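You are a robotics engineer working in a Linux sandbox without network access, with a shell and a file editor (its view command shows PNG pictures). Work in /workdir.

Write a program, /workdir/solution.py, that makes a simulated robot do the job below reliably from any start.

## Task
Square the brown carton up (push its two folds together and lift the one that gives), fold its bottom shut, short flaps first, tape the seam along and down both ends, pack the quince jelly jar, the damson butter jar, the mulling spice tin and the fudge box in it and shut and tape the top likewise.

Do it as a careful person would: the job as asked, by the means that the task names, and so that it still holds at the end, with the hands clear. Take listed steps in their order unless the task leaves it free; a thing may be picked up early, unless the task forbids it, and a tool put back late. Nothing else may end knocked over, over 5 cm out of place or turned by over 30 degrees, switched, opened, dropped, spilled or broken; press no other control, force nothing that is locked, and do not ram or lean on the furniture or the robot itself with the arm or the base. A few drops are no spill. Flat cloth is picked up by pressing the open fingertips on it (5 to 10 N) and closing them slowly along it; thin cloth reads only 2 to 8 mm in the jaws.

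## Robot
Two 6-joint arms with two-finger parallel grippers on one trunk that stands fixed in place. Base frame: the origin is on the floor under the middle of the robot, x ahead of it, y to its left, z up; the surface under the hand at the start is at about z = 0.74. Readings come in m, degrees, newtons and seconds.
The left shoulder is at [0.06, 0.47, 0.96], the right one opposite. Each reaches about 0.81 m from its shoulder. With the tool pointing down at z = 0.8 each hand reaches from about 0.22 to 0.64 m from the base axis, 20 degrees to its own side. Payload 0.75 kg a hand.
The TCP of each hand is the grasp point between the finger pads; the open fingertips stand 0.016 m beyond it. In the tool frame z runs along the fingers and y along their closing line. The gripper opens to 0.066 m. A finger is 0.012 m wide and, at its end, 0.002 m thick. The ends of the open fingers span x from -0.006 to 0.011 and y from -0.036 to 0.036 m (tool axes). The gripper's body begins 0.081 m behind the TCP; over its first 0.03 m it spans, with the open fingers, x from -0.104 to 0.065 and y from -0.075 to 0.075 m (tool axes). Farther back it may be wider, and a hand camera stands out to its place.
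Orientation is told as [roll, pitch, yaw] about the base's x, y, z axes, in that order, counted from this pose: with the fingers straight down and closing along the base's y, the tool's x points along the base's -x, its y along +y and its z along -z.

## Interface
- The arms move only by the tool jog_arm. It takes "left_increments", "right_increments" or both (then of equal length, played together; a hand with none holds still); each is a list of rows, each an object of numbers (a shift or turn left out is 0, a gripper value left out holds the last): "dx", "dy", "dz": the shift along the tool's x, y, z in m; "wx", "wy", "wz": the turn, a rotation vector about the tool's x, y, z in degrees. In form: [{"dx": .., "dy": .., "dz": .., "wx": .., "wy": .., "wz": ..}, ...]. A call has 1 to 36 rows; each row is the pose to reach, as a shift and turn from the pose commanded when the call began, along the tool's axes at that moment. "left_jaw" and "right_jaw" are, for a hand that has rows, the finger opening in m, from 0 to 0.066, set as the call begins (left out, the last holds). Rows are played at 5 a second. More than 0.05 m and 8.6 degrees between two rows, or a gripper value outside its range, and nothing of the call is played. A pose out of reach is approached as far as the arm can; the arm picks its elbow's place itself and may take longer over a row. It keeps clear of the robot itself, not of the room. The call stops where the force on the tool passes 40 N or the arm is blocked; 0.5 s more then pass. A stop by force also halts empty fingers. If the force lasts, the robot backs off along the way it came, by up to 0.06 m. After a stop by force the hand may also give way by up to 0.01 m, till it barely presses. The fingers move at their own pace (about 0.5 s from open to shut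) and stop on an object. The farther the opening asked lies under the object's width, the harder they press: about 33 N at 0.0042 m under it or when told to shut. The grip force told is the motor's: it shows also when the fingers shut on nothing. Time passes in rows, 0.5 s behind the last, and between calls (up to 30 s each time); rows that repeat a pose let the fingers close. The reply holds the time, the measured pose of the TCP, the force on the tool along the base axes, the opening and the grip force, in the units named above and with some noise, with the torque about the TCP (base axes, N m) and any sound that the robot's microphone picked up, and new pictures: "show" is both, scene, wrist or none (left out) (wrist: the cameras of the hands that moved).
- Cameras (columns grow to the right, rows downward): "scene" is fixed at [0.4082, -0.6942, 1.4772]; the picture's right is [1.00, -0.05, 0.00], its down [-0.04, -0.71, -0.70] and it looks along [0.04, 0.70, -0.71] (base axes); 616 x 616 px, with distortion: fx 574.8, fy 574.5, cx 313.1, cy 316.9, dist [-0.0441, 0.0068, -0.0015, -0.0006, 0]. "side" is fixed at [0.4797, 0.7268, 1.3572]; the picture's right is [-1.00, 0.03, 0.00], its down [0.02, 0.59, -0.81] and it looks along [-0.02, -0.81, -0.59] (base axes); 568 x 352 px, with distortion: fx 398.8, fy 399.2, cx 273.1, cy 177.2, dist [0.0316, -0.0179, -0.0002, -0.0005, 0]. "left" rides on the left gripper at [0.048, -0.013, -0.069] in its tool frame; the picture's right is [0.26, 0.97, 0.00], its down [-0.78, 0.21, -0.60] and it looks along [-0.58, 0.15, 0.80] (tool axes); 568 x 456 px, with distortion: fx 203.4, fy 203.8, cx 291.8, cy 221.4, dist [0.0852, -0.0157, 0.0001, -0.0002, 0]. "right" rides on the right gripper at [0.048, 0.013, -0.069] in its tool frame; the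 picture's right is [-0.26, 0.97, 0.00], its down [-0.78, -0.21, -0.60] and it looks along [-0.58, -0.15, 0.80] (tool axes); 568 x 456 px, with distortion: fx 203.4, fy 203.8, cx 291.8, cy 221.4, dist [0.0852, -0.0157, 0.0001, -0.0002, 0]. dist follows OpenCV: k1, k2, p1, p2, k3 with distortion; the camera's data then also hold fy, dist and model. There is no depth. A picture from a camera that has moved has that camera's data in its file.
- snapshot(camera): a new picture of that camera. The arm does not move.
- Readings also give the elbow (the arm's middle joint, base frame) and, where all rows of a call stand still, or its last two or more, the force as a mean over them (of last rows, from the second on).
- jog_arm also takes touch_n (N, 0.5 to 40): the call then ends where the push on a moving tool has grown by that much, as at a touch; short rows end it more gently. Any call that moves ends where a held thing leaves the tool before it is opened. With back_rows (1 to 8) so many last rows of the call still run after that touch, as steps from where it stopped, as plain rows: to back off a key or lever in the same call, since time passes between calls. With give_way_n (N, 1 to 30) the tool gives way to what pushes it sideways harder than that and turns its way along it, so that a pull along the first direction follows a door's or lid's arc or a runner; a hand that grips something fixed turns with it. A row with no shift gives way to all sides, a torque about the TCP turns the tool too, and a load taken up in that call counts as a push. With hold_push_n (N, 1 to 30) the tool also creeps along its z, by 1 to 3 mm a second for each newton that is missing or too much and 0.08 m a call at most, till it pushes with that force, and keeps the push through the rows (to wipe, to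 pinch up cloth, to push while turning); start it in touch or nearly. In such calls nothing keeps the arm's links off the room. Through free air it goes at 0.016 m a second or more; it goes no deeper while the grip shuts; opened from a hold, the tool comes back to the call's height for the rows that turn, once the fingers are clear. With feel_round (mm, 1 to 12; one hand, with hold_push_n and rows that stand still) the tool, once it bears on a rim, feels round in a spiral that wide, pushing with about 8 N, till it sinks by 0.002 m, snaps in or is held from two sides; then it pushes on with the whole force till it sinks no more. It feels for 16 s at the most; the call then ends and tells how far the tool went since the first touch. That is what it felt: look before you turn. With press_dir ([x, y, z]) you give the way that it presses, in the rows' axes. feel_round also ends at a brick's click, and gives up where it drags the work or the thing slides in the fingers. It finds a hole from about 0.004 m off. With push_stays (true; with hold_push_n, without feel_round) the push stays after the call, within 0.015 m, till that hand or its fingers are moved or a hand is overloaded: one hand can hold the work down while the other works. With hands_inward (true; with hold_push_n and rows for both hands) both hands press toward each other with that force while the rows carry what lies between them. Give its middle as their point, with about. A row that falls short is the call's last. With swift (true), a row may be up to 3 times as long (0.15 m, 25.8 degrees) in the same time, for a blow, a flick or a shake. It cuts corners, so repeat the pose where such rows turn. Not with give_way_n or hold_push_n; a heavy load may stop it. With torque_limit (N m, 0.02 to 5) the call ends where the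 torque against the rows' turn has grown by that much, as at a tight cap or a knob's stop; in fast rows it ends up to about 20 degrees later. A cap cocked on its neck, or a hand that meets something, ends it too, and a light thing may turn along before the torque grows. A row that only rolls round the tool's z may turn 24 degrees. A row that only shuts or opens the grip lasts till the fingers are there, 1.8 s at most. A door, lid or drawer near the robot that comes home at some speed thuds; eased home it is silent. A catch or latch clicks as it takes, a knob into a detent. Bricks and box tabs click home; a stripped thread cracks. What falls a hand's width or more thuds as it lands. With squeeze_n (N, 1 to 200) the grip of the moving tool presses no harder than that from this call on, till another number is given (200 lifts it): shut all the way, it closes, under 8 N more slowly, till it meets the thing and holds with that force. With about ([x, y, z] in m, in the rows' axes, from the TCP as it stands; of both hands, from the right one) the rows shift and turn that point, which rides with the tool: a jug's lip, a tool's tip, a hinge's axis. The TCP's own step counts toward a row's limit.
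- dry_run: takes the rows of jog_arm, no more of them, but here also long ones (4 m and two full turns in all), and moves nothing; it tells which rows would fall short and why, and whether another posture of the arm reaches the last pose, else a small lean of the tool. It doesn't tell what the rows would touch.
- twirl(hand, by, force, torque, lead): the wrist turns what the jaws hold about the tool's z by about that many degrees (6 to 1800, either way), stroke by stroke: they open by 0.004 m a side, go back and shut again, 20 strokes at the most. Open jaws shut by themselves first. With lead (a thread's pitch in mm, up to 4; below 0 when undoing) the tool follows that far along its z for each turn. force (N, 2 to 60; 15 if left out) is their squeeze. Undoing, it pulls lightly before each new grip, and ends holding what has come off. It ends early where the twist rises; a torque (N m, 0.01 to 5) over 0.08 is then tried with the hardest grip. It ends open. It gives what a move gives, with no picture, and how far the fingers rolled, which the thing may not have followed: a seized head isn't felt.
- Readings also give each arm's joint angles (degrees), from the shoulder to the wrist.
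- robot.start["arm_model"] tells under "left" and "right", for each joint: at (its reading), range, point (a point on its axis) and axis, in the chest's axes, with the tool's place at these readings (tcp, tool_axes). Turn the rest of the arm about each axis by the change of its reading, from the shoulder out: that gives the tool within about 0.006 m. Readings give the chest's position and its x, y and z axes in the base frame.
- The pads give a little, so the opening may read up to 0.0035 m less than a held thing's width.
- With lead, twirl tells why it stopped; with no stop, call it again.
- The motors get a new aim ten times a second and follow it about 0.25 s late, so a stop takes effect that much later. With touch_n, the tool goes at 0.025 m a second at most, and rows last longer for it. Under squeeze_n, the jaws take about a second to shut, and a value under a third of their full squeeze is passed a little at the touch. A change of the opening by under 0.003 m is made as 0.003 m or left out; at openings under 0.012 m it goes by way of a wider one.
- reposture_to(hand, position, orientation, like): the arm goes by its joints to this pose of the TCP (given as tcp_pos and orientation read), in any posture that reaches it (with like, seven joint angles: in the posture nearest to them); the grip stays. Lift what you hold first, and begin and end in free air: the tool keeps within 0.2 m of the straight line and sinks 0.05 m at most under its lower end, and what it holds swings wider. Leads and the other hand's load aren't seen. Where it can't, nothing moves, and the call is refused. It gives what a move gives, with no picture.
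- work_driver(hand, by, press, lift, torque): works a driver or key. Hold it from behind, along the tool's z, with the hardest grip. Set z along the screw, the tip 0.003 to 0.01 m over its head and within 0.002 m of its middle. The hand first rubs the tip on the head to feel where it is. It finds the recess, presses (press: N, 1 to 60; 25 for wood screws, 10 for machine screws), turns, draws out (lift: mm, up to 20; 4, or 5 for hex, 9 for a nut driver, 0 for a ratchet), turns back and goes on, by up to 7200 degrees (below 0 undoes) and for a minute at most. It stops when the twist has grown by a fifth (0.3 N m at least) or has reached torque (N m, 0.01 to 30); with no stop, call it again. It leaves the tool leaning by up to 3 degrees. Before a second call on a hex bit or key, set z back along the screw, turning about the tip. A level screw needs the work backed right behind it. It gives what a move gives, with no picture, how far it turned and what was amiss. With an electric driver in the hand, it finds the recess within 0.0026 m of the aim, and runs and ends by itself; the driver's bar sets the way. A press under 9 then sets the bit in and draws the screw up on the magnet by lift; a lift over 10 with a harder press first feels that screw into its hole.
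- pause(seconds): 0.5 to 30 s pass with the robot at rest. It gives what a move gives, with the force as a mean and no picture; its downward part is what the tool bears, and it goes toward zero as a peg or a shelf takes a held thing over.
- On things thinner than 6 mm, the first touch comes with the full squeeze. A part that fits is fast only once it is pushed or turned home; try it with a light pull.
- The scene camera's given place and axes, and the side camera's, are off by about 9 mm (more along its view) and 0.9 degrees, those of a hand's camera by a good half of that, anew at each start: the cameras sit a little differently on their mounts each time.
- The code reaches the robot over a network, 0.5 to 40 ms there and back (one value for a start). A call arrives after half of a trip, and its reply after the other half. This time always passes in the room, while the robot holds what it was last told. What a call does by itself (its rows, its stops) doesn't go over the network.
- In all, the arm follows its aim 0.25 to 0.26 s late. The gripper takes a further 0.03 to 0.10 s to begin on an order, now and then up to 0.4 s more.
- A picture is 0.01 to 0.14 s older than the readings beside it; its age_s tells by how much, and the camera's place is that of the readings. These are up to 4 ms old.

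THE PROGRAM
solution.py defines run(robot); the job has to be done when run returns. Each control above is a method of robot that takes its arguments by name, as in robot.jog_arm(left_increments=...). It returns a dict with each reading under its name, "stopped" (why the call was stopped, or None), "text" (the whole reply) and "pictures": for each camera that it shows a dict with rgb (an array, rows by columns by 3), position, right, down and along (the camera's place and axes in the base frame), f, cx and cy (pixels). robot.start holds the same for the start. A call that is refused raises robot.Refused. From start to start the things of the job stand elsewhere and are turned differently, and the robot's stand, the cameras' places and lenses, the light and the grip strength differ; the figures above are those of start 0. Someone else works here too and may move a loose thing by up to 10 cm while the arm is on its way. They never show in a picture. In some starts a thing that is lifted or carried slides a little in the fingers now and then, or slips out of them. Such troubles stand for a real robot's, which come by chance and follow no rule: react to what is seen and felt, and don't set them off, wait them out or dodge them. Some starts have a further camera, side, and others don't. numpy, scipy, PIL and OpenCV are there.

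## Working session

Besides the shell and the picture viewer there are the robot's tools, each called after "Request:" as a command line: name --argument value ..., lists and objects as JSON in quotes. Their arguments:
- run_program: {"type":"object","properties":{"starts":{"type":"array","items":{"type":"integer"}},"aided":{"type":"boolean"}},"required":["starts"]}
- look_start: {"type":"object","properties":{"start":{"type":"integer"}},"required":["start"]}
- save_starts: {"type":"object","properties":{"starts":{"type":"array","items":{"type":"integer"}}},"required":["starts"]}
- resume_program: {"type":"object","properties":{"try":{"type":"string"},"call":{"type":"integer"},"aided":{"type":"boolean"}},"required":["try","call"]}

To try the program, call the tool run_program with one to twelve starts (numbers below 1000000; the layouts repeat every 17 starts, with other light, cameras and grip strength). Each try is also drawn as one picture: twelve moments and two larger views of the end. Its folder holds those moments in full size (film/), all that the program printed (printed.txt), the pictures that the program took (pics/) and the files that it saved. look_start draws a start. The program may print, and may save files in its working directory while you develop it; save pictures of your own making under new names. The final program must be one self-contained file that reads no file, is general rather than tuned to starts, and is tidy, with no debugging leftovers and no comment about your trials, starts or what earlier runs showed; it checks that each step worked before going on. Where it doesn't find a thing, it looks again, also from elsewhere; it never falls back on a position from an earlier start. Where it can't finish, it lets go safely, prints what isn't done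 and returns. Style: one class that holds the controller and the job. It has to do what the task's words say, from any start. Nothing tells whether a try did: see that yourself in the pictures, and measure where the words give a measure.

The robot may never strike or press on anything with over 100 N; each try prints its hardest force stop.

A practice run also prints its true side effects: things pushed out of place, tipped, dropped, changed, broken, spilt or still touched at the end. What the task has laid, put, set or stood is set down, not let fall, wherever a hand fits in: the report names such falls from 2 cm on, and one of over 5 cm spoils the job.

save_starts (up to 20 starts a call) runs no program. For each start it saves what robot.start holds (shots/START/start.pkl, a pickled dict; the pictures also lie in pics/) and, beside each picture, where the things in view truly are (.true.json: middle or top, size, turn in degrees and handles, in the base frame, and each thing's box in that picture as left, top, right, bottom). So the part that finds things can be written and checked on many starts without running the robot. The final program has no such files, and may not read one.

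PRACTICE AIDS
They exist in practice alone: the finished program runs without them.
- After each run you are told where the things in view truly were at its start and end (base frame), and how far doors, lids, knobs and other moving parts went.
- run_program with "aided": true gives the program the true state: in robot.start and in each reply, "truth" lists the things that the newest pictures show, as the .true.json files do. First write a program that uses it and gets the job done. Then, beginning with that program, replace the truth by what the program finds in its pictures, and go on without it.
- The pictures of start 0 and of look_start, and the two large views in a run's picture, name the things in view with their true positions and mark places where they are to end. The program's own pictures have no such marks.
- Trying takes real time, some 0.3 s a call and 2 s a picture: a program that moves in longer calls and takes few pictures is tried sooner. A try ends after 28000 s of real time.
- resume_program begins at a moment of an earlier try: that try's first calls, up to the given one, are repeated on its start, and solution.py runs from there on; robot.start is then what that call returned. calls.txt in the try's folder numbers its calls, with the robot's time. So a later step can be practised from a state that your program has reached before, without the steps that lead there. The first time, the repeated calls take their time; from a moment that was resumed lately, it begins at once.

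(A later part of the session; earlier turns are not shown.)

Request:
run_program --starts '[200,201,202,203,204,205,206,207,208,209,210,211]'

```text
start 200: the program ran to its end; ended at 666 s after 495 calls; force stops 0; side effects: none; picture: runs/063_start200/film.png
truly, at the start (base frame, m): brown carton middle [0.37, -0.24, 0.742], turned -90.0 degrees; quince jelly jar middle [0.508, 0.187, 0.784], turned -89.0 degrees; brown carton inside top [0.325, -0.24, 0.818], turned -90.0 degrees; damson butter jar middle [0.5, 0.097, 0.784], turned -89.0 degrees; mulling spice tin middle [0.409, 0.196, 0.773], turned -103.0 degrees; fudge box middle [0.401, 0.106, 0.766], turned -92.0 degrees; preserves board middle [0.454, 0.147, 0.744], turned -95.0 degrees; brown carton left wall middle [0.37, -0.205, 0.748], turned to 2.0 degrees (shut 90.0, open 0.0); brown carton left bottom flap middle [0.285, -0.205, 0.748], turned to 0.0 degrees (shut 90.0, open 0.0); brown carton front bottom flap middle [0.281, -0.24, 0.742], turned to 0.0 degrees (shut 90.0, open 0.0); brown carton left top flap middle [0.455, -0.205, 0.748], turned to 0.0 degrees (shut 90.0, open 0.0); brown carton front top flap middle [0.459, -0.24, 0.742], turned to 0.0 degrees (shut 90.0, open 0.0); brown carton back wall middle [0.37, -0.39, 0.751], turned to 178.0 degrees (shut 90.0, open 0.0); brown carton back bottom flap middle [0.281, -0.39, 0.751], turned to 0.0 degrees (shut 90.0, open 0.0); brown carton back top flap middle [0.459, -0.39, 0.751], turned to 0.0 degrees (shut 90.0, open 0.0); carton leaflet middle [0.636, -0.181, 0.873], turned -89.0 degrees
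truly, at the end (base frame, m): brown carton middle [0.35, -0.217, 0.792], turned 146.0 degrees; brown carton right top flap middle [0.33, -0.109, 0.839], turned to 90.0 degrees (shut 90.0, open 0.0); brown carton front top flap middle [0.371, -0.185, 0.843], turned to 90.3 degrees (shut 90.0, open 0.0); brown carton back top flap middle [0.41, -0.118, 0.843], turned to 90.3 degrees (shut 90.0, open 0.0); brown carton right wall middle [0.298, -0.089, 0.792], turned to 87.9 degrees (shut 90.0, open 0.0); brown carton left top flap middle [0.451, -0.194, 0.839], turned to 90.0 degrees (shut 90.0, open 0.0); brown carton back wall middle [0.431, -0.086, 0.792], turned to 92.1 degrees (shut 90.0, open 0.0); brown carton right bottom flap middle [0.33, -0.109, 0.745], turned to 89.7 degrees (shut 90.0, open 0.0); brown carton left wall middle [0.483, -0.214, 0.792], turned to 87.9 degrees (shut 90.0, open 0.0); preserves board middle [0.454, 0.147, 0.744], turned -95.0 degrees; carton leaflet middle [0.636, -0.181, 0.873], turned -89.0 degrees
truly, parts that move: brown carton left wall turns from 90 (shut) to 0 (open) degrees: 2 at the start, 2 to 135 on the way, 87.9 at the end; brown carton left bottom flap turns from 90 (shut) to 0 (open) degrees: 0 at the start, 0 to 106.2 on the way, 89.7 at the end; brown carton front bottom flap turns from 90 (shut) to 0 (open) degrees: 0 at the start, -5.6 to 90.3 on the way, 90 at the end; brown carton left top flap turns from 90 (shut) to 0 (open) degrees: 0 at the start, -2.1 to 100.8 on the way, 90 at the end; brown carton front top flap turns from 90 (shut) to 0 (open) degrees: 0 at the start, -110.5 to 90.3 on the way, 90.3 at the end; brown carton back wall turns from 90 (shut) to 0 (open) degrees: 178 at the start, 45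 to 178 on the way, 92.1 at the end; brown carton back bottom flap turns from 90 (shut) to 0 (open) degrees: 0 at the start, -1.4 to 90.3 on the way, 90 at the end; brown carton back top flap turns from 90 (shut) to 0 (open) degrees: 0 at the start, -106.4 to 90.3 on the way, 90.3 at the end
The carton is packed, shut and taped.

start 201: the program ran to its end; ended at 628 s after 497 calls; force stops 0; side effects: none; picture: runs/063_start201/film.png
truly, at the start (base frame, m): brown carton middle [0.47, -0.14, 0.742], turned -90.0 degrees; quince jelly jar middle [0.399, 0.205, 0.784], turned 94.0 degrees; brown carton inside top [0.425, -0.14, 0.818], turned -90.0 degrees; damson butter jar middle [0.402, 0.295, 0.784], turned 94.0 degrees; mulling spice tin middle [0.499, 0.202, 0.773], turned 80.0 degrees; fudge box middle [0.502, 0.292, 0.766], turned 91.0 degrees; brown carton left bottom flap middle [0.385, -0.105, 0.748], turned to 0.0 degrees (shut 90.0, open 0.0); brown carton front bottom flap middle [0.381, -0.14, 0.742], turned to 0.0 degrees (shut 90.0, open 0.0); brown carton left wall middle [0.47, -0.105, 0.748], turned to 2.0 degrees (shut 90.0, open 0.0); preserves board middle [0.45, 0.249, 0.744], turned 88.0 degrees; brown carton back bottom flap middle [0.381, -0.29, 0.751], turned to 0.0 degrees (shut 90.0, open 0.0); brown carton left top flap middle [0.555, -0.105, 0.748], turned to 0.0 degrees (shut 90.0, open 0.0); brown carton front top flap middle [0.559, -0.14, 0.742], turned to 0.0 degrees (shut 90.0, open 0.0); brown carton back wall middle [0.47, -0.29, 0.751], turned to 178.0 degrees (shut 90.0, open 0.0); brown carton back top flap middle [0.559, -0.29, 0.751], turned to 0.0 degrees (shut 90.0, open 0.0)
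truly, at the end (base frame, m): brown carton middle [0.353, -0.183, 0.792], turned 147.0 degrees; brown carton right top flap middle [0.332, -0.077, 0.839], turned to 90.0 degrees (shut 90.0, open 0.0); brown carton front top flap middle [0.374, -0.151, 0.843], turned to 90.1 degrees (shut 90.0, open 0.0); brown carton back top flap middle [0.412, -0.084, 0.843], turned to 90.3 degrees (shut 90.0, open 0.0); brown carton right wall middle [0.299, -0.057, 0.792], turned to 88.2 degrees (shut 90.0, open 0.0); brown carton left top flap middle [0.454, -0.159, 0.839], turned to 90.0 degrees (shut 90.0, open 0.0); brown carton back wall middle [0.433, -0.052, 0.792], turned to 91.8 degrees (shut 90.0, open 0.0); brown carton right bottom flap middle [0.332, -0.077, 0.745], turned to 89.7 degrees (shut 90.0, open 0.0); brown carton left wall middle [0.487, -0.179, 0.792], turned to 88.2 degrees (shut 90.0, open 0.0); preserves board middle [0.451, 0.249, 0.744], turned 88.0 degrees
truly, parts that move: brown carton left bottom flap turns from 90 (shut) to 0 (open) degrees: 0 at the start, 0 to 103.8 on the way, 89.7 at the end; brown carton front bottom flap turns from 90 (shut) to 0 (open) degrees: 0 at the start, -1.7 to 90.3 on the way, 89.8 at the end; brown carton left wall turns from 90 (shut) to 0 (open) degrees: 2 at the start, 2 to 135 on the way, 88.2 at the end; brown carton back bottom flap turns from 90 (shut) to 0 (open) degrees: 0 at the start, -1.5 to 90.3 on the way, 89.9 at the end; brown carton left top flap turns from 90 (shut) to 0 (open) degrees: 0 at the start, -1.6 to 101.7 on the way, 90 at the end; brown carton front top flap turns from 90 (shut) to 0 (open) degrees: 0 at the start, -114.8 to 90.3 on the way, 90.1 at the end; brown carton back wall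 turns from 90 (shut) to 0 (open) degrees: 178 at the start, 45 to 178 on the way, 91.8 at the end; brown carton back top flap turns from 90 (shut) to 0 (open) degrees: 0 at the start, -105.2 to 90.3 on the way, 90.3 at the end
The carton is packed, shut and taped.

start 202: the program ran to its end; ended at 589 s after 465 calls; force stops 0; side effects: none; picture: runs/063_start202/film.png
truly, at the start (base frame, m): brown carton middle [0.37, -0.09, 0.742], turned -90.0 degrees; quince jelly jar middle [0.442, 0.271, 0.784], turned 91.0 degrees; brown carton inside top [0.325, -0.09, 0.818], turned -90.0 degrees; damson butter jar middle [0.45, 0.36, 0.784], turned 91.0 degrees; mulling spice tin middle [0.542, 0.262, 0.773], turned 77.0 degrees; fudge box middle [0.55, 0.351, 0.766], turned 88.0 degrees; brown carton left bottom flap middle [0.285, -0.055, 0.748], turned to 0.0 degrees (shut 90.0, open 0.0); brown carton front bottom flap middle [0.281, -0.09, 0.742], turned to 0.0 degrees (shut 90.0, open 0.0); brown carton left wall middle [0.37, -0.055, 0.748], turned to 2.0 degrees (shut 90.0, open 0.0); preserves board middle [0.496, 0.311, 0.744], turned 85.0 degrees; brown carton left top flap middle [0.455, -0.055, 0.748], turned to 0.0 degrees (shut 90.0, open 0.0); brown carton front top flap middle [0.459, -0.09, 0.742], turned to 0.0 degrees (shut 90.0, open 0.0); brown carton back bottom flap middle [0.281, -0.24, 0.751], turned to 0.0 degrees (shut 90.0, open 0.0); brown carton back wall middle [0.37, -0.24, 0.751], turned to 178.0 degrees (shut 90.0, open 0.0); brown carton right bottom flap middle [0.285, -0.275, 0.744], turned to -0.0 degrees (shut 90.0, open 0.0); brown carton right wall middle [0.37, -0.275, 0.744], turned to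 2.0 degrees (shut 90.0, open 0.0)
truly, at the end (base frame, m): brown carton middle [0.347, -0.212, 0.792], turned 148.0 degrees; brown carton right top flap middle [0.325, -0.106, 0.839], turned to 90.0 degrees (shut 90.0, open 0.0); brown carton front top flap middle [0.367, -0.18, 0.843], turned to 90.3 degrees (shut 90.0, open 0.0); brown carton back top flap middle [0.405, -0.113, 0.843], turned to 90.3 degrees (shut 90.0, open 0.0); brown carton right wall middle [0.292, -0.086, 0.792], turned to 88.4 degrees (shut 90.0, open 0.0); brown carton left top flap middle [0.448, -0.187, 0.839], turned to 90.0 degrees (shut 90.0, open 0.0); brown carton back wall middle [0.426, -0.081, 0.792], turned to 91.6 degrees (shut 90.0, open 0.0); brown carton right bottom flap middle [0.325, -0.106, 0.745], turned to 89.7 degrees (shut 90.0, open 0.0); brown carton left wall middle [0.481, -0.206, 0.792], turned to 88.4 degrees (shut 90.0, open 0.0); red tape gun middle [0.463, -0.506, 0.769], turned -17.0 degrees
truly, parts that move: brown carton left bottom flap turns from 90 (shut) to 0 (open) degrees: 0 at the start, 0 to 105.4 on the way, 89.7 at the end; brown carton front bottom flap turns from 90 (shut) to 0 (open) degrees: 0 at the start, -5.6 to 90.3 on the way, 90 at the end; brown carton left wall turns from 90 (shut) to 0 (open) degrees: 2 at the start, 2 to 135 on the way, 88.4 at the end; brown carton left top flap turns from 90 (shut) to 0 (open) degrees: 0 at the start, -2.5 to 104.1 on the way, 90 at the end; brown carton front top flap turns from 90 (shut) to 0 (open) degrees: 0 at the start, -111.9 to 90.3 on the way, 90.3 at the end; brown carton back bottom flap turns from 90 (shut) to 0 (open) degrees: 0 at the start, -1.5 to 90.3 on the way, 90 at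 the end; brown carton back wall turns from 90 (shut) to 0 (open) degrees: 178 at the start, 45 to 178 on the way, 91.6 at the end; brown carton right bottom flap turns from 90 (shut) to 0 (open) degrees: -0 at the start, -0 to 109.9 on the way, 89.7 at the end
The carton is packed, shut and taped.

start 203: the program ran to its end; ended at 688 s after 534 calls; force stops 0; side effects: none; picture: runs/063_start203/film.png
truly, at the start (base frame, m): brown carton middle [0.37, -0.19, 0.742], turned -90.0 degrees; quince jelly jar middle [0.45, 0.175, 0.784], turned -84.0 degrees; brown carton inside top [0.325, -0.19, 0.818], turned -90.0 degrees; damson butter jar middle [0.45, 0.085, 0.784], turned -84.0 degrees; mulling spice tin middle [0.35, 0.175, 0.773], turned -98.0 degrees; fudge box middle [0.35, 0.085, 0.766], turned -87.0 degrees; brown carton left bottom flap middle [0.285, -0.155, 0.748], turned to 0.0 degrees (shut 90.0, open 0.0); brown carton left wall middle [0.37, -0.155, 0.748], turned to 2.0 degrees (shut 90.0, open 0.0); brown carton front bottom flap middle [0.281, -0.19, 0.742], turned to 0.0 degrees (shut 90.0, open 0.0); preserves board middle [0.4, 0.13, 0.744], turned -90.0 degrees; brown carton left top flap middle [0.455, -0.155, 0.748], turned to 0.0 degrees (shut 90.0, open 0.0); brown carton front top flap middle [0.459, -0.19, 0.742], turned to 0.0 degrees (shut 90.0, open 0.0); brown carton back bottom flap middle [0.281, -0.34, 0.751], turned to 0.0 degrees (shut 90.0, open 0.0); brown carton back wall middle [0.37, -0.34, 0.751], turned to 178.0 degrees (shut 90.0, open 0.0); brown carton right bottom flap middle [0.285, -0.375, 0.744], turned to -0.0 degrees (shut 90.0, open 0.0); brown carton back top flap middle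 [0.459, -0.34, 0.751], turned to 0.0 degrees (shut 90.0, open 0.0)
truly, at the end (base frame, m): brown carton middle [0.345, -0.213, 0.792], turned 146.0 degrees; brown carton right top flap middle [0.325, -0.106, 0.839], turned to 90.0 degrees (shut 90.0, open 0.0); brown carton front top flap middle [0.366, -0.181, 0.843], turned to 90.2 degrees (shut 90.0, open 0.0); brown carton back top flap middle [0.405, -0.114, 0.843], turned to 90.3 degrees (shut 90.0, open 0.0); brown carton right wall middle [0.293, -0.085, 0.792], turned to 87.8 degrees (shut 90.0, open 0.0); brown carton left top flap middle [0.446, -0.19, 0.839], turned to 90.0 degrees (shut 90.0, open 0.0); brown carton back wall middle [0.426, -0.083, 0.792], turned to 92.2 degrees (shut 90.0, open 0.0); brown carton right bottom flap middle [0.325, -0.106, 0.745], turned to 89.7 degrees (shut 90.0, open 0.0); brown carton left wall middle [0.478, -0.21, 0.792], turned to 87.8 degrees (shut 90.0, open 0.0); brown carton front bottom flap middle [0.366, -0.181, 0.742], turned to 90.0 degrees (shut 90.0, open 0.0); preserves board middle [0.4, 0.13, 0.744], turned -90.0 degrees
truly, parts that move: brown carton left bottom flap turns from 90 (shut) to 0 (open) degrees: 0 at the start, 0 to 106.6 on the way, 89.7 at the end; brown carton left wall turns from 90 (shut) to 0 (open) degrees: 2 at the start, 2 to 135 on the way, 87.8 at the end; brown carton front bottom flap turns from 90 (shut) to 0 (open) degrees: 0 at the start, -5.3 to 90.3 on the way, 90 at the end; brown carton left top flap turns from 90 (shut) to 0 (open) degrees: 0 at the start, -1.6 to 101 on the way, 90 at the end; brown carton front top flap turns from 90 (shut) to 0 (open) degrees: 0 at the start, -110.3 to 90.3 on the way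, 90.2 at the end; brown carton back bottom flap turns from 90 (shut) to 0 (open) degrees: 0 at the start, -0.8 to 90.3 on the way, 90 at the end; brown carton back wall turns from 90 (shut) to 0 (open) degrees: 178 at the start, 45 to 178 on the way, 92.2 at the end; brown carton right bottom flap turns from 90 (shut) to 0 (open) degrees: -0 at the start, -0 to 109.1 on the way, 89.7 at the end
The carton is packed, shut and taped.

start 204: the program ran to its end; ended at 621 s after 478 calls; force stops 0; side effects: none; picture: runs/063_start204/film.png
truly, at the start (base frame, m): brown carton middle [0.47, -0.14, 0.742], turned -90.0 degrees; quince jelly jar middle [0.616, 0.315, 0.784], turned -86.0 degrees; brown carton inside top [0.425, -0.14, 0.818], turned -90.0 degrees; damson butter jar middle [0.614, 0.225, 0.784], turned -86.0 degrees; mulling spice tin middle [0.516, 0.318, 0.773], turned -100.0 degrees; fudge box middle [0.514, 0.228, 0.766], turned -89.0 degrees; brown carton left bottom flap middle [0.385, -0.105, 0.748], turned to 0.0 degrees (shut 90.0, open 0.0); brown carton front bottom flap middle [0.381, -0.14, 0.742], turned to 0.0 degrees (shut 90.0, open 0.0); brown carton left wall middle [0.47, -0.105, 0.748], turned to 2.0 degrees (shut 90.0, open 0.0); brown carton back bottom flap middle [0.381, -0.29, 0.751], turned to 0.0 degrees (shut 90.0, open 0.0); brown carton left top flap middle [0.555, -0.105, 0.748], turned to 0.0 degrees (shut 90.0, open 0.0); brown carton back wall middle [0.47, -0.29, 0.751], turned to 178.0 degrees (shut 90.0, open 0.0); brown carton right bottom flap middle [0.385, -0.325, 0.744], turned to -0.0 degrees (shut 90.0, open 0.0); preserves board middle [0.565, 0.272, 0.744], turned -92.0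 degrees; brown carton front top flap middle [0.559, -0.14, 0.742], turned to 0.0 degrees (shut 90.0, open 0.0); brown carton right wall middle [0.47, -0.325, 0.744], turned to 2.0 degrees (shut 90.0, open 0.0)
truly, at the end (base frame, m): brown carton middle [0.355, -0.186, 0.792], turned 144.0 degrees; brown carton right top flap middle [0.338, -0.078, 0.839], turned to 90.0 degrees (shut 90.0, open 0.0); brown carton front top flap middle [0.377, -0.155, 0.843], turned to 90.1 degrees (shut 90.0, open 0.0); brown carton back top flap middle [0.418, -0.089, 0.843], turned to 90.3 degrees (shut 90.0, open 0.0); brown carton right wall middle [0.307, -0.057, 0.792], turned to 87.8 degrees (shut 90.0, open 0.0); brown carton left top flap middle [0.456, -0.167, 0.839], turned to 90.0 degrees (shut 90.0, open 0.0); brown carton back wall middle [0.44, -0.058, 0.792], turned to 92.2 degrees (shut 90.0, open 0.0); brown carton right bottom flap middle [0.338, -0.078, 0.745], turned to 89.7 degrees (shut 90.0, open 0.0); brown carton left wall middle [0.488, -0.188, 0.792], turned to 87.8 degrees (shut 90.0, open 0.0)
truly, parts that move: brown carton left bottom flap turns from 90 (shut) to 0 (open) degrees: 0 at the start, 0 to 102.2 on the way, 89.7 at the end; brown carton front bottom flap turns from 90 (shut) to 0 (open) degrees: 0 at the start, -2.3 to 90.3 on the way, 90 at the end; brown carton left wall turns from 90 (shut) to 0 (open) degrees: 2 at the start, 2 to 135 on the way, 87.8 at the end; brown carton back bottom flap turns from 90 (shut) to 0 (open) degrees: 0 at the start, -1.2 to 90.3 on the way, 90 at the end; brown carton left top flap turns from 90 (shut) to 0 (open) degrees: 0 at the start, -1.2 to 105.3 on the way, 90 at the end; brown carton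 back wall turns from 90 (shut) to 0 (open) degrees: 178 at the start, 45 to 178 on the way, 92.2 at the end; brown carton right bottom flap turns from 90 (shut) to 0 (open) degrees: -0 at the start, -0 to 107.5 on the way, 89.7 at the end; brown carton front top flap turns from 90 (shut) to 0 (open) degrees: 0 at the start, -110.6 to 90.3 on the way, 90.1 at the end
The carton is packed, shut and taped.

start 205: the program ran to its end; ended at 623 s after 486 calls; force stops 0; side effects: none; picture: runs/063_start205/film.png
truly, at the start (base frame, m): brown carton middle [0.42, -0.14, 0.742], turned -90.0 degrees; quince jelly jar middle [0.458, 0.311, 0.784], turned -84.0 degrees; brown carton inside top [0.375, -0.14, 0.818], turned -90.0 degrees; damson butter jar middle [0.459, 0.221, 0.784], turned -84.0 degrees; mulling spice tin middle [0.358, 0.31, 0.773], turned -98.0 degrees; fudge box middle [0.359, 0.22, 0.766], turned -87.0 degrees; brown carton left bottom flap middle [0.335, -0.105, 0.748], turned to 0.0 degrees (shut 90.0, open 0.0); brown carton front bottom flap middle [0.331, -0.14, 0.742], turned to 0.0 degrees (shut 90.0, open 0.0); brown carton left wall middle [0.42, -0.105, 0.748], turned to 2.0 degrees (shut 90.0, open 0.0); preserves board middle [0.409, 0.265, 0.744], turned -90.0 degrees; brown carton left top flap middle [0.505, -0.105, 0.748], turned to 0.0 degrees (shut 90.0, open 0.0); brown carton front top flap middle [0.509, -0.14, 0.742], turned to 0.0 degrees (shut 90.0, open 0.0); brown carton back bottom flap middle [0.331, -0.29, 0.751], turned to 0.0 degrees (shut 90.0, open 0.0); brown carton back wall middle [0.42, -0.29, 0.751], turned to 178.0 degrees (shut 90.0, open 0.0); brown carton right bottom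 flap middle [0.335, -0.325, 0.744], turned to -0.0 degrees (shut 90.0, open 0.0); brown carton right wall middle [0.42, -0.325, 0.744], turned to 2.0 degrees (shut 90.0, open 0.0)
truly, at the end (base frame, m): brown carton middle [0.342, -0.221, 0.792], turned 145.0 degrees; brown carton right top flap middle [0.325, -0.113, 0.839], turned to 90.0 degrees (shut 90.0, open 0.0); brown carton front top flap middle [0.364, -0.189, 0.843], turned to 90.2 degrees (shut 90.0, open 0.0); brown carton back top flap middle [0.405, -0.123, 0.843], turned to 90.3 degrees (shut 90.0, open 0.0); brown carton right wall middle [0.293, -0.092, 0.792], turned to 88.2 degrees (shut 90.0, open 0.0); brown carton left top flap middle [0.444, -0.2, 0.839], turned to 90.0 degrees (shut 90.0, open 0.0); brown carton back wall middle [0.427, -0.092, 0.792], turned to 91.8 degrees (shut 90.0, open 0.0); brown carton right bottom flap middle [0.325, -0.113, 0.745], turned to 89.7 degrees (shut 90.0, open 0.0); brown carton left wall middle [0.476, -0.221, 0.792], turned to 88.2 degrees (shut 90.0, open 0.0); preserves board middle [0.409, 0.265, 0.744], turned -90.0 degrees; red tape gun middle [0.492, -0.571, 0.769], turned 20.0 degrees
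truly, parts that move: brown carton left bottom flap turns from 90 (shut) to 0 (open) degrees: 0 at the start, 0 to 102.5 on the way, 89.7 at the end; brown carton front bottom flap turns from 90 (shut) to 0 (open) degrees: 0 at the start, -5.5 to 90.3 on the way, 90 at the end; brown carton left wall turns from 90 (shut) to 0 (open) degrees: 2 at the start, 2 to 135 on the way, 88.2 at the end; brown carton left top flap turns from 90 (shut) to 0 (open) degrees: 0 at the start, -2.2 to 102.2 on the way, 90 at the end; brown carton front top flap turns from 90 (shut) to 0 (open) degrees: 0 at the start, -111.2 to 90.3 on the way, 90.2 at the end; brown carton back bottom flap turns from 90 (shut) to 0 (open) degrees: 0 at the start, -1.5 to 90.3 on the way, 90 at the end; brown carton back wall turns from 90 (shut) to 0 (open) degrees: 178 at the start, 45 to 178 on the way, 91.8 at the end; brown carton right bottom flap turns from 90 (shut) to 0 (open) degrees: -0 at the start, -0 to 107.4 on the way, 89.7 at the end
The carton is packed, shut and taped.

start 206: the program ran to its end; ended at 670 s after 536 calls; force stops 0; side effects: none; picture: runs/063_start206/film.png
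truly, at the start (base frame, m): quince jelly jar middle [0.487, 0.152, 0.784], turned 154.0 degrees; brown carton inside top [0.425, -0.19, 0.818], turned -90.0 degrees; damson butter jar middle [0.41, 0.199, 0.784], turned 154.0 degrees; mulling spice tin middle [0.54, 0.237, 0.773], turned 140.0 degrees; fudge box middle [0.463, 0.284, 0.766], turned 151.0 degrees; brown carton left bottom flap middle [0.385, -0.155, 0.748], turned to 0.0 degrees (shut 90.0, open 0.0); brown carton front bottom flap middle [0.381, -0.19, 0.742], turned to 0.0 degrees (shut 90.0, open 0.0); brown carton left wall middle [0.47, -0.155, 0.748], turned to 2.0 degrees (shut 90.0, open 0.0); brown carton back bottom flap middle [0.381, -0.34, 0.751], turned to 0.0 degrees (shut 90.0, open 0.0); brown carton left top flap middle [0.555, -0.155, 0.748], turned to 0.0 degrees (shut 90.0, open 0.0); brown carton front top flap middle [0.559, -0.19, 0.742], turned to 0.0 degrees (shut 90.0, open 0.0); brown carton back wall middle [0.47, -0.34, 0.751], turned to 178.0 degrees (shut 90.0, open 0.0); brown carton right bottom flap middle [0.385, -0.375, 0.744], turned to -0.0 degrees (shut 90.0, open 0.0); brown carton right wall middle [0.47, -0.375, 0.744], turned to 2.0 degrees (shut 90.0, open 0.0); preserves board middle [0.475, 0.218, 0.744], turned 148.0 degrees; brown carton back top flap middle [0.559, -0.34, 0.751], turned to 0.0 degrees (shut 90.0, open 0.0)
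truly, at the end (base frame, m): brown carton middle [0.349, -0.19, 0.792], turned 148.0 degrees; brown carton right top flap middle [0.327, -0.084, 0.839], turned to 90.0 degrees (shut 90.0, open 0.0); brown carton front top flap middle [0.369, -0.158, 0.843], turned to 90.2 degrees (shut 90.0, open 0.0); brown carton back top flap middle [0.407, -0.09, 0.843], turned to 90.3 degrees (shut 90.0, open 0.0); brown carton right wall middle [0.294, -0.064, 0.792], turned to 88.2 degrees (shut 90.0, open 0.0); brown carton left top flap middle [0.45, -0.165, 0.839], turned to 90.0 degrees (shut 90.0, open 0.0); brown carton back wall middle [0.427, -0.058, 0.792], turned to 91.8 degrees (shut 90.0, open 0.0); brown carton right bottom flap middle [0.327, -0.084, 0.745], turned to 89.7 degrees (shut 90.0, open 0.0); brown carton left wall middle [0.483, -0.184, 0.792], turned to 88.2 degrees (shut 90.0, open 0.0); preserves board middle [0.475, 0.218, 0.744], turned 148.0 degrees
truly, parts that move: brown carton left bottom flap turns from 90 (shut) to 0 (open) degrees: 0 at the start, 0 to 100.1 on the way, 89.7 at the end; brown carton front bottom flap turns from 90 (shut) to 0 (open) degrees: 0 at the start, -1 to 90.3 on the way, 89.6 at the end; brown carton left wall turns from 90 (shut) to 0 (open) degrees: 2 at the start, 2 to 135 on the way, 88.2 at the end; brown carton back bottom flap turns from 90 (shut) to 0 (open) degrees: 0 at the start, -1 to 90.3 on the way, 89.9 at the end; brown carton left top flap turns from 90 (shut) to 0 (open) degrees: 0 at the start, -4 to 103.7 on the way, 90 at the end; brown carton front top flap turns from 90 (shut) to 0 (open) degrees: 0 at the start, -110.8 to 90.3 on the way, 90.2 at the end; brown carton back wall turns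 from 90 (shut) to 0 (open) degrees: 178 at the start, 45 to 178 on the way, 91.8 at the end; brown carton right bottom flap turns from 90 (shut) to 0 (open) degrees: -0 at the start, -0 to 104.1 on the way, 89.7 at the end
The carton is packed, shut and taped.

start 207: the program ran to its end; ended at 78 s after 58 calls; force stops 1, the hardest at 49 N; side effects: none; picture: runs/063_start207/film.png
truly, at the start (base frame, m): brown carton middle [0.37, -0.19, 0.742], turned -90.0 degrees; quince jelly jar middle [0.373, 0.185, 0.784], turned 82.0 degrees; brown carton inside top [0.325, -0.19, 0.818], turned -90.0 degrees; damson butter jar middle [0.395, 0.272, 0.784], turned 82.0 degrees; mulling spice tin middle [0.47, 0.161, 0.773], turned 68.0 degrees; fudge box middle [0.492, 0.248, 0.766], turned 79.0 degrees; brown carton left wall middle [0.37, -0.155, 0.748], turned to 2.0 degrees (shut 90.0, open 0.0); brown carton left top flap middle [0.455, -0.155, 0.748], turned to 0.0 degrees (shut 90.0, open 0.0); brown carton left bottom flap middle [0.285, -0.155, 0.748], turned to 0.0 degrees (shut 90.0, open 0.0); brown carton front top flap middle [0.459, -0.19, 0.742], turned to 0.0 degrees (shut 90.0, open 0.0); brown carton front bottom flap middle [0.281, -0.19, 0.742], turned to 0.0 degrees (shut 90.0, open 0.0); brown carton back wall middle [0.37, -0.34, 0.751], turned to 178.0 degrees (shut 90.0, open 0.0); brown carton back top flap middle [0.459, -0.34, 0.751], turned to 0.0 degrees (shut 90.0, open 0.0); brown carton back bottom flap middle [0.281, -0.34, 0.751], turned to 0.0 degrees (shut 90.0, open 0.0); brown carton right wall middle [0.37, -0.375, 0.744], turned to 2.0 degrees (shut 90.0, open 0.0); brown carton right top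 flap middle [0.455, -0.375, 0.744], turned to -0.0 degrees (shut 90.0, open 0.0)
truly, at the end (base frame, m): brown carton middle [0.401, -0.219, 0.742], turned -86.0 degrees; quince jelly jar middle [0.373, 0.185, 0.784], turned 82.0 degrees; brown carton inside top [0.357, -0.223, 0.818], turned -86.0 degrees; damson butter jar middle [0.395, 0.272, 0.784], turned 82.0 degrees; mulling spice tin middle [0.47, 0.161, 0.773], turned 68.0 degrees; fudge box middle [0.492, 0.248, 0.766], turned 79.0 degrees; brown carton back wall middle [0.403, -0.247, 0.893], turned to 100.5 degrees (shut 90.0, open 0.0); brown carton left wall middle [0.394, -0.122, 0.818], turned to 79.5 degrees (shut 90.0, open 0.0); brown carton back bottom flap middle [0.315, -0.253, 0.893], turned to 0.1 degrees (shut 90.0, open 0.0); brown carton right wall middle [0.411, -0.345, 0.817], turned to 79.5 degrees (shut 90.0, open 0.0); brown carton left bottom flap middle [0.309, -0.128, 0.818], turned to 0.0 degrees (shut 90.0, open 0.0); brown carton back top flap middle [0.492, -0.24, 0.893], turned to 0.1 degrees (shut 90.0, open 0.0); brown carton right bottom flap middle [0.326, -0.351, 0.817], turned to -0.0 degrees (shut 90.0, open 0.0); brown carton left top flap middle [0.478, -0.115, 0.818], turned to 0.0 degrees (shut 90.0, open 0.0); brown carton right top flap middle [0.496, -0.338, 0.817], turned to -0.0 degrees (shut 90.0, open 0.0); brown carton front bottom flap middle [0.313, -0.226, 0.742], turned to 0.0 degrees (shut 90.0, open 0.0)
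truly, parts that move: brown carton left wall turns from 90 (shut) to 0 (open) degrees: 2 at the start, 2 to 135 on the way, 79.5 at the end; brown carton left top flap turns from 90 (shut) to 0 (open) degrees: 0 at the start, 0 to 0 on the way, 0 at the end; brown carton left bottom flap turns from 90 (shut) to 0 (open) degrees: 0 at the start, 0 to 0 on the way, 0 at the end; brown carton front top flap turns from 90 (shut) to 0 (open) degrees: 0 at the start, 0 to 0 on the way, 0 at the end; brown carton front bottom flap turns from 90 (shut) to 0 (open) degrees: 0 at the start, 0 to 0 on the way, 0 at the end; brown carton back wall turns from 90 (shut) to 0 (open) degrees: 178 at the start, 45 to 178 on the way, 100.5 at the end; brown carton back top flap turns from 90 (shut) to 0 (open) degrees: 0 at the start, 0 to 0.1 on the way, 0.1 at the end; brown carton back bottom flap turns from 90 (shut) to 0 (open) degrees: 0 at the start, 0 to 0.1 on the way, 0.1 at the end
Could not square the carton up, as the right arm was blocked.
Not done: square the carton up, stand it bottom up, fold the bottom shut, fetch the tape gun, tape the seam, put the gun back, turn it over, spread the top flaps, pack the fudge box, pack the spice tin, pack the quince jar, pack the damson jar, slide the carton, fold the top shut, fetch the tape gun, tape the seam, put the gun back, finish

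start 208: the program ran to its end; ended at 602 s after 466 calls; force stops 0; side effects: none; picture: runs/063_start208/film.png
truly, at the start (base frame, m): brown carton middle [0.37, -0.04, 0.742], turned -90.0 degrees; quince jelly jar middle [0.446, 0.358, 0.784], turned -79.0 degrees; brown carton inside top [0.325, -0.04, 0.818], turned -90.0 degrees; damson butter jar middle [0.453, 0.268, 0.784], turned -79.0 degrees; mulling spice tin middle [0.347, 0.35, 0.773], turned -93.0 degrees; fudge box middle [0.354, 0.26, 0.766], turned -82.0 degrees; brown carton left wall middle [0.37, -0.005, 0.748], turned to 2.0 degrees (shut 90.0, open 0.0); brown carton left bottom flap middle [0.285, -0.005, 0.748], turned to 0.0 degrees (shut 90.0, open 0.0); brown carton front bottom flap middle [0.281, -0.04, 0.742], turned to 0.0 degrees (shut 90.0, open 0.0); brown carton left top flap middle [0.455, -0.005, 0.748], turned to 0.0 degrees (shut 90.0, open 0.0); brown carton front top flap middle [0.459, -0.04, 0.742], turned to 0.0 degrees (shut 90.0, open 0.0); brown carton back wall middle [0.37, -0.19, 0.751], turned to 178.0 degrees (shut 90.0, open 0.0); brown carton back bottom flap middle [0.281, -0.19, 0.751], turned to 0.0 degrees (shut 90.0, open 0.0); brown carton back top flap middle [0.459, -0.19, 0.751], turned to 0.0 degrees (shut 90.0, open 0.0); preserves board middle [0.4, 0.309, 0.744], turned -85.0 degrees; carton leaflet middle [0.696, -0.008, 0.873], turned -107.0 degrees
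truly, at the end (base frame, m): brown carton middle [0.342, -0.216, 0.792], turned 146.0 degrees; brown carton right top flap middle [0.324, -0.11, 0.839], turned to 90.0 degrees (shut 90.0, open 0.0); brown carton front top flap middle [0.364, -0.185, 0.843], turned to 90.3 degrees (shut 90.0, open 0.0); brown carton back top flap middle [0.405, -0.119, 0.843], turned to 90.3 degrees (shut 90.0, open 0.0); brown carton right wall middle [0.292, -0.089, 0.792], turned to 89.0 degrees (shut 90.0, open 0.0); brown carton left top flap middle [0.445, -0.194, 0.839], turned to 90.0 degrees (shut 90.0, open 0.0); brown carton back wall middle [0.427, -0.088, 0.792], turned to 91.0 degrees (shut 90.0, open 0.0); brown carton right bottom flap middle [0.324, -0.11, 0.745], turned to 89.7 degrees (shut 90.0, open 0.0); brown carton left wall middle [0.477, -0.215, 0.792], turned to 89.0 degrees (shut 90.0, open 0.0); red tape gun middle [0.446, -0.453, 0.769], turned 19.0 degrees
truly, parts that move: brown carton left wall turns from 90 (shut) to 0 (open) degrees: 2 at the start, 2 to 135 on the way, 89 at the end; brown carton left bottom flap turns from 90 (shut) to 0 (open) degrees: 0 at the start, 0 to 102 on the way, 89.7 at the end; brown carton front bottom flap turns from 90 (shut) to 0 (open) degrees: 0 at the start, -5.6 to 90.3 on the way, 90 at the end; brown carton left top flap turns from 90 (shut) to 0 (open) degrees: 0 at the start, -2 to 104.8 on the way, 90 at the end; brown carton front top flap turns from 90 (shut) to 0 (open) degrees: 0 at the start, -110.3 to 90.3 on the way, 90.3 at the end; brown carton back wall turns from 90 (shut) to 0 (open) degrees: 178 at the start, 45 to 178 on the way, 91 at the end; brown carton back bottom flap turns from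 90 (shut) to 0 (open) degrees: 0 at the start, -0.9 to 90.3 on the way, 90 at the end; brown carton back top flap turns from 90 (shut) to 0 (open) degrees: 0 at the start, -108.3 to 90.3 on the way, 90.3 at the end
The carton is packed, shut and taped.

start 209: the program ran to its end; ended at 648 s after 478 calls; force stops 0; side effects: none; picture: runs/063_start209/film.png
truly, at the start (base frame, m): brown carton middle [0.42, -0.14, 0.742], turned -90.0 degrees; quince jelly jar middle [0.538, 0.287, 0.784], turned -96.0 degrees; brown carton inside top [0.375, -0.14, 0.818], turned -90.0 degrees; damson butter jar middle [0.519, 0.199, 0.784], turned -96.0 degrees; mulling spice tin middle [0.44, 0.308, 0.773], turned -110.0 degrees; fudge box middle [0.422, 0.22, 0.766], turned -99.0 degrees; brown carton left bottom flap middle [0.335, -0.105, 0.748], turned to 0.0 degrees (shut 90.0, open 0.0); brown carton front bottom flap middle [0.331, -0.14, 0.742], turned to 0.0 degrees (shut 90.0, open 0.0); brown carton left wall middle [0.42, -0.105, 0.748], turned to 2.0 degrees (shut 90.0, open 0.0); brown carton back bottom flap middle [0.331, -0.29, 0.751], turned to 0.0 degrees (shut 90.0, open 0.0); brown carton left top flap middle [0.505, -0.105, 0.748], turned to 0.0 degrees (shut 90.0, open 0.0); brown carton back wall middle [0.42, -0.29, 0.751], turned to 178.0 degrees (shut 90.0, open 0.0); brown carton front top flap middle [0.509, -0.14, 0.742], turned to 0.0 degrees (shut 90.0, open 0.0); preserves board middle [0.48, 0.254, 0.744], turned -102.0 degrees; brown carton back top flap middle [0.509, -0.29, 0.751], turned to 0.0 degrees (shut 90.0, open 0.0)
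truly, at the end (base frame, m): brown carton middle [0.34, -0.215, 0.792], turned 148.0 degrees; brown carton right top flap middle [0.317, -0.11, 0.839], turned to 90.0 degrees (shut 90.0, open 0.0); brown carton front top flap middle [0.36, -0.182, 0.843], turned to 89.7 degrees (shut 90.0, open 0.0); brown carton back top flap middle [0.399, -0.115, 0.843], turned to 90.3 degrees (shut 90.0, open 0.0); brown carton right wall middle [0.285, -0.09, 0.792], turned to 89.2 degrees (shut 90.0, open 0.0); brown carton left top flap middle [0.442, -0.188, 0.839], turned to 90.0 degrees (shut 90.0, open 0.0); brown carton back wall middle [0.419, -0.083, 0.792], turned to 90.8 degrees (shut 90.0, open 0.0); brown carton right bottom flap middle [0.317, -0.11, 0.745], turned to 89.7 degrees (shut 90.0, open 0.0); brown carton left wall middle [0.475, -0.208, 0.792], turned to 89.2 degrees (shut 90.0, open 0.0); red tape gun middle [0.449, -0.512, 0.769], turned 4.0 degrees
truly, parts that move: brown carton left bottom flap turns from 90 (shut) to 0 (open) degrees: 0 at the start, 0 to 104.4 on the way, 89.7 at the end; brown carton front bottom flap turns from 90 (shut) to 0 (open) degrees: 0 at the start, -6.3 to 90.3 on the way, 90 at the end; brown carton left wall turns from 90 (shut) to 0 (open) degrees: 2 at the start, 2 to 135 on the way, 89.2 at the end; brown carton back bottom flap turns from 90 (shut) to 0 (open) degrees: 0 at the start, -1.5 to 90.3 on the way, 90 at the end; brown carton left top flap turns from 90 (shut) to 0 (open) degrees: 0 at the start, -2.5 to 103.3 on the way, 90 at the end; brown carton back wall turns from 90 (shut) to 0 (open) degrees: 178 at the start, 45 to 178 on the way, 90.8 at the end; brown carton front top flap turns from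 90 (shut) to 0 (open) degrees: 0 at the start, -109.8 to 90.3 on the way, 89.7 at the end; brown carton back top flap turns from 90 (shut) to 0 (open) degrees: 0 at the start, -106.3 to 90.3 on the way, 90.3 at the end
The carton is packed, shut and taped.

start 210: the program ran to its end; ended at 61 s after 40 calls; force stops 0; side effects: none; picture: runs/063_start210/film.png
truly, at the start (base frame, m): brown carton middle [0.37, -0.14, 0.742], turned -90.0 degrees; quince jelly jar middle [0.354, 0.187, 0.784], turned -173.0 degrees; brown carton inside top [0.325, -0.14, 0.818], turned -90.0 degrees; damson butter jar middle [0.264, 0.185, 0.784], turned -173.0 degrees; mulling spice tin middle [0.352, 0.287, 0.773], turned 173.0 degrees; fudge box middle [0.262, 0.285, 0.766], turned -176.0 degrees; brown carton left wall middle [0.37, -0.105, 0.748], turned to 2.0 degrees (shut 90.0, open 0.0); brown carton left bottom flap middle [0.285, -0.105, 0.748], turned to 0.0 degrees (shut 90.0, open 0.0); brown carton front bottom flap middle [0.281, -0.14, 0.742], turned to 0.0 degrees (shut 90.0, open 0.0); brown carton left top flap middle [0.455, -0.105, 0.748], turned to 0.0 degrees (shut 90.0, open 0.0); brown carton front top flap middle [0.459, -0.14, 0.742], turned to 0.0 degrees (shut 90.0, open 0.0); preserves board middle [0.308, 0.236, 0.744], turned -179.0 degrees; brown carton back wall middle [0.37, -0.29, 0.751], turned to 178.0 degrees (shut 90.0, open 0.0); brown carton back bottom flap middle [0.281, -0.29, 0.751], turned to 0.0 degrees (shut 90.0, open 0.0); brown carton back top flap middle [0.459, -0.29, 0.751], turned to 0.0 degrees (shut 90.0, open 0.0); brown carton right wall middle [0.37, -0.325, 0.744], turned to 2.0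 degrees (shut 90.0, open 0.0)
truly, at the end (base frame, m): brown carton middle [0.394, -0.136, 0.742], turned -89.0 degrees; quince jelly jar middle [0.354, 0.187, 0.784], turned -173.0 degrees; brown carton inside top [0.35, -0.137, 0.818], turned -89.0 degrees; damson butter jar middle [0.264, 0.185, 0.784], turned -173.0 degrees; mulling spice tin middle [0.352, 0.287, 0.773], turned 173.0 degrees; fudge box middle [0.262, 0.285, 0.766], turned -176.0 degrees; brown carton left wall middle [0.394, -0.101, 0.748], turned to 2.0 degrees (shut 90.0, open 0.0); brown carton left bottom flap middle [0.309, -0.102, 0.748], turned to 0.0 degrees (shut 90.0, open 0.0); brown carton right wall middle [0.397, -0.321, 0.744], turned to 2.0 degrees (shut 90.0, open 0.0); red tape gun middle [0.458, -0.551, 0.769], turned -23.0 degrees; brown carton right bottom flap middle [0.312, -0.322, 0.744], turned to -0.0 degrees (shut 90.0, open 0.0); brown carton left top flap middle [0.478, -0.1, 0.748], turned to 0.0 degrees (shut 90.0, open 0.0); brown carton back wall middle [0.397, -0.286, 0.751], turned to 178.0 degrees (shut 90.0, open 0.0); brown carton front bottom flap middle [0.305, -0.137, 0.742], turned to 0.0 degrees (shut 90.0, open 0.0); brown carton right top flap middle [0.482, -0.32, 0.744], turned to -0.0 degrees (shut 90.0, open 0.0); brown carton back bottom flap middle [0.308, -0.287, 0.751], turned to 0.0 degrees (shut 90.0, open 0.0)
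truly, parts that move: brown carton left wall turns from 90 (shut) to 0 (open) degrees: 2 at the start, 2 to 2 on the way, 2 at the end; brown carton left bottom flap turns from 90 (shut) to 0 (open) degrees: 0 at the start, 0 to 0 on the way, 0 at the end; brown carton front bottom flap turns from 90 (shut) to 0 (open) degrees: 0 at the start, 0 to 0 on the way, 0 at the end; brown carton left top flap turns from 90 (shut) to 0 (open) degrees: 0 at the start, 0 to 0 on the way, 0 at the end; brown carton front top flap turns from 90 (shut) to 0 (open) degrees: 0 at the start, 0 to 0 on the way, 0 at the end; brown carton back wall turns from 90 (shut) to 0 (open) degrees: 178 at the start, 178 to 178 on the way, 178 at the end; brown carton back bottom flap turns from 90 (shut) to 0 (open) degrees: 0 at the start, 0 to 0 on the way, 0 at the end; brown carton back top flap turns from 90 (shut) to 0 (open) degrees: 0 at the start, 0 to 0 on the way, 0 at the end
Could not square the carton up, as the carton is not to be seen.
Not done: square the carton up, stand it bottom up, fold the bottom shut, fetch the tape gun, tape the seam, put the gun back, turn it over, spread the top flaps, pack the fudge box, pack the spice tin, pack the quince jar, pack the damson jar, slide the carton, fold the top shut, fetch the tape gun, tape the seam, put the gun back, finish

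start 211: the program ran to its end; ended at 632 s after 507 calls; force stops 0; side effects: none; picture: runs/063_start211/film.png
truly, at the start (base frame, m): brown carton middle [0.47, -0.09, 0.742], turned -90.0 degrees; quince jelly jar middle [0.573, 0.348, 0.784], turned -101.0 degrees; brown carton inside top [0.425, -0.09, 0.818], turned -90.0 degrees; damson butter jar middle [0.547, 0.262, 0.784], turned -101.0 degrees; mulling spice tin middle [0.477, 0.376, 0.773], turned -115.0 degrees; fudge box middle [0.452, 0.29, 0.766], turned -104.0 degrees; brown carton left bottom flap middle [0.385, -0.055, 0.748], turned to 0.0 degrees (shut 90.0, open 0.0); brown carton front bottom flap middle [0.381, -0.09, 0.742], turned to 0.0 degrees (shut 90.0, open 0.0); brown carton left wall middle [0.47, -0.055, 0.748], turned to 2.0 degrees (shut 90.0, open 0.0); brown carton back bottom flap middle [0.381, -0.24, 0.751], turned to 0.0 degrees (shut 90.0, open 0.0); brown carton left top flap middle [0.555, -0.055, 0.748], turned to 0.0 degrees (shut 90.0, open 0.0); brown carton front top flap middle [0.559, -0.09, 0.742], turned to 0.0 degrees (shut 90.0, open 0.0); brown carton back wall middle [0.47, -0.24, 0.751], turned to 178.0 degrees (shut 90.0, open 0.0); brown carton right bottom flap middle [0.385, -0.275, 0.744], turned to -0.0 degrees (shut 90.0, open 0.0); preserves board middle [0.512, 0.319, 0.744], turned -107.0 degrees; brown carton right wall middle [0.47, -0.275, 0.744], turned to 2.0 degrees (shut 90.0, open 0.0)
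truly, at the end (base frame, m): brown carton middle [0.357, -0.182, 0.792], turned 144.0 degrees; brown carton right top flap middle [0.341, -0.074, 0.839], turned to 90.0 degrees (shut 90.0, open 0.0); brown carton front top flap middle [0.379, -0.151, 0.843], turned to 90.3 degrees (shut 90.0, open 0.0); brown carton back top flap middle [0.42, -0.086, 0.843], turned to 90.3 degrees (shut 90.0, open 0.0); brown carton right wall middle [0.309, -0.053, 0.792], turned to 87.7 degrees (shut 90.0, open 0.0); brown carton left top flap middle [0.458, -0.163, 0.839], turned to 90.0 degrees (shut 90.0, open 0.0); brown carton back wall middle [0.442, -0.055, 0.792], turned to 92.3 degrees (shut 90.0, open 0.0); brown carton right bottom flap middle [0.341, -0.074, 0.745], turned to 89.7 degrees (shut 90.0, open 0.0); brown carton left wall middle [0.49, -0.184, 0.792], turned to 87.7 degrees (shut 90.0, open 0.0); red tape gun middle [0.51, -0.44, 0.769], turned -12.0 degrees
truly, parts that move: brown carton left bottom flap turns from 90 (shut) to 0 (open) degrees: 0 at the start, 0 to 104.9 on the way, 89.7 at the end; brown carton front bottom flap turns from 90 (shut) to 0 (open) degrees: 0 at the start, -5.3 to 90.3 on the way, 90 at the end; brown carton left wall turns from 90 (shut) to 0 (open) degrees: 2 at the start, 2 to 135 on the way, 87.7 at the end; brown carton back bottom flap turns from 90 (shut) to 0 (open) degrees: 0 at the start, -23.4 to 90.3 on the way, 90.1 at the end; brown carton left top flap turns from 90 (shut) to 0 (open) degrees: 0 at the start, -1.5 to 103.7 on the way, 90 at the end; brown carton front top flap turns from 90 (shut) to 0 (open) degrees: 0 at the start, -111.1 to 90.3 on the way, 90.3 at the end; brown carton back wall turns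 from 90 (shut) to 0 (open) degrees: 178 at the start, 45 to 178 on the way, 92.3 at the end; brown carton right bottom flap turns from 90 (shut) to 0 (open) degrees: -0 at the start, -0 to 105.1 on the way, 89.7 at the end
Trying again, as the left arm was blocked
The carton is packed, shut and taped.
```

```bash
cd /workdir/runs; ls 063_start207 063_start207/pics | head -60 | tr '\n' ' '; echo; tail -22 063_start207/calls.txt | tr '\n' ';'; echo; cat 063_start210/calls.txt | tr '\n' ';'; ls 063_start210/pics/*.png | xargs -n1 basename | tr '\n' ' '; cat 063_start210/pics/000_scene.json | head -c 900
```

```text
063_start207: calls.txt film film.png pics printed.txt solution.py  063_start207/pics: 000_left.json 000_left.png 000_right.json 000_right.png 000_scene.json 000_scene.png 000_side.json 000_side.png 004_scene.json 004_scene.png 005_side.json 005_side.png 006_left.json 006_left.png 007_right.json 007_right.png 010_left.json 010_left.png 011_scene.json 011_scene.png 012_side.json 012_side.png 013_right.json 013_right.png 014_scene.json 014_scene.png 025_scene.json 025_scene.png 026_side.json 026_side.png 027_left.json 027_left.png 028_right.json 028_right.png 031_scene.json 031_scene.png 032_side.json 032_side.png 033_left.json 033_left.png 034_right.json 034_right.png 
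37 48.8 s jog_arm;38 49.7 s jog_arm;39 50.6 s jog_arm;40 51.4 s jog_arm;41 52.1 s jog_arm;42 52.9 s jog_arm;43 53.6 s jog_arm;44 54.3 s jog_arm;45 55.1 s jog_arm;46 58.2 s jog_arm;47 60.9 s jog_arm;48 64.7 s jog_arm;49 67.0 s jog_arm;50 67.8 s jog_arm;51 68.5 s jog_arm;52 69.2 s jog_arm;53 70.0 s jog_arm;54 72.4 s jog_arm;55 73.5 s jog_arm;56 74.7 s jog_arm;57 75.8 s jog_arm;58 77.6 s jog_arm;
1 3.0 s jog_arm;2 3.7 s reposture_to;3 4.5 s reposture_to;4 4.5 s snapshot;5 4.6 s snapshot;6 4.7 s snapshot;7 4.7 s snapshot;8 17.3 s jog_arm;9 17.3 s snapshot;10 17.4 s snapshot;11 17.4 s snapshot;12 18.8 s snapshot;13 18.9 s snapshot;14 23.5 s jog_arm;15 24.6 s jog_arm;16 25.4 s jog_arm;17 26.1 s jog_arm;18 26.8 s jog_arm;19 27.6 s jog_arm;20 29.1 s jog_arm;21 31.2 s jog_arm;22 31.3 s snapshot;23 31.3 s snapshot;24 31.4 s snapshot;25 31.4 s snapshot;26 39.7 s jog_arm;27 39.7 s snapshot;28 39.8 s snapshot;29 39.8 s snapshot;30 39.9 s snapshot;31 46.9 s jog_arm;32 47.0 s snapshot;33 47.0 s snapshot;34 47.1 s snapshot;35 47.1 s snapshot;36 54.4 s jog_arm;37 56.4 s jog_arm;38 57.9 s jog_arm;39 59.5 s jog_arm;40 61.2 s jog_arm;000_left.png 000_right.png 000_scene.png 000_side.png 004_scene.png 005_side.png 006_left.png 007_right.png 010_left.png 011_scene.png 012_side.png 013_right.png 014_scene.png 025_scene.png 026_side.png 027_left.png 028_right.png 031_scene.png 032_side.png 033_left.png 034_right.png 037_scene.png 038_side.png 039_left.png 040_right.png {"position": [0.2063, -0.7243, 1.4345], "right": [0.9508, -0.3099, 0.0], "down": [-0.2114, -0.6485, -0.7313], "along": [0.2266, 0.6953, -0.6821], "f": 647.2, "cx": 313.1, "cy": 316.9, "fy": 646.9, "dist": [-0.0441, 0.0068, -0.0015, -0.0006, 0], "model": "radial", "age_s": 0.104}
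```

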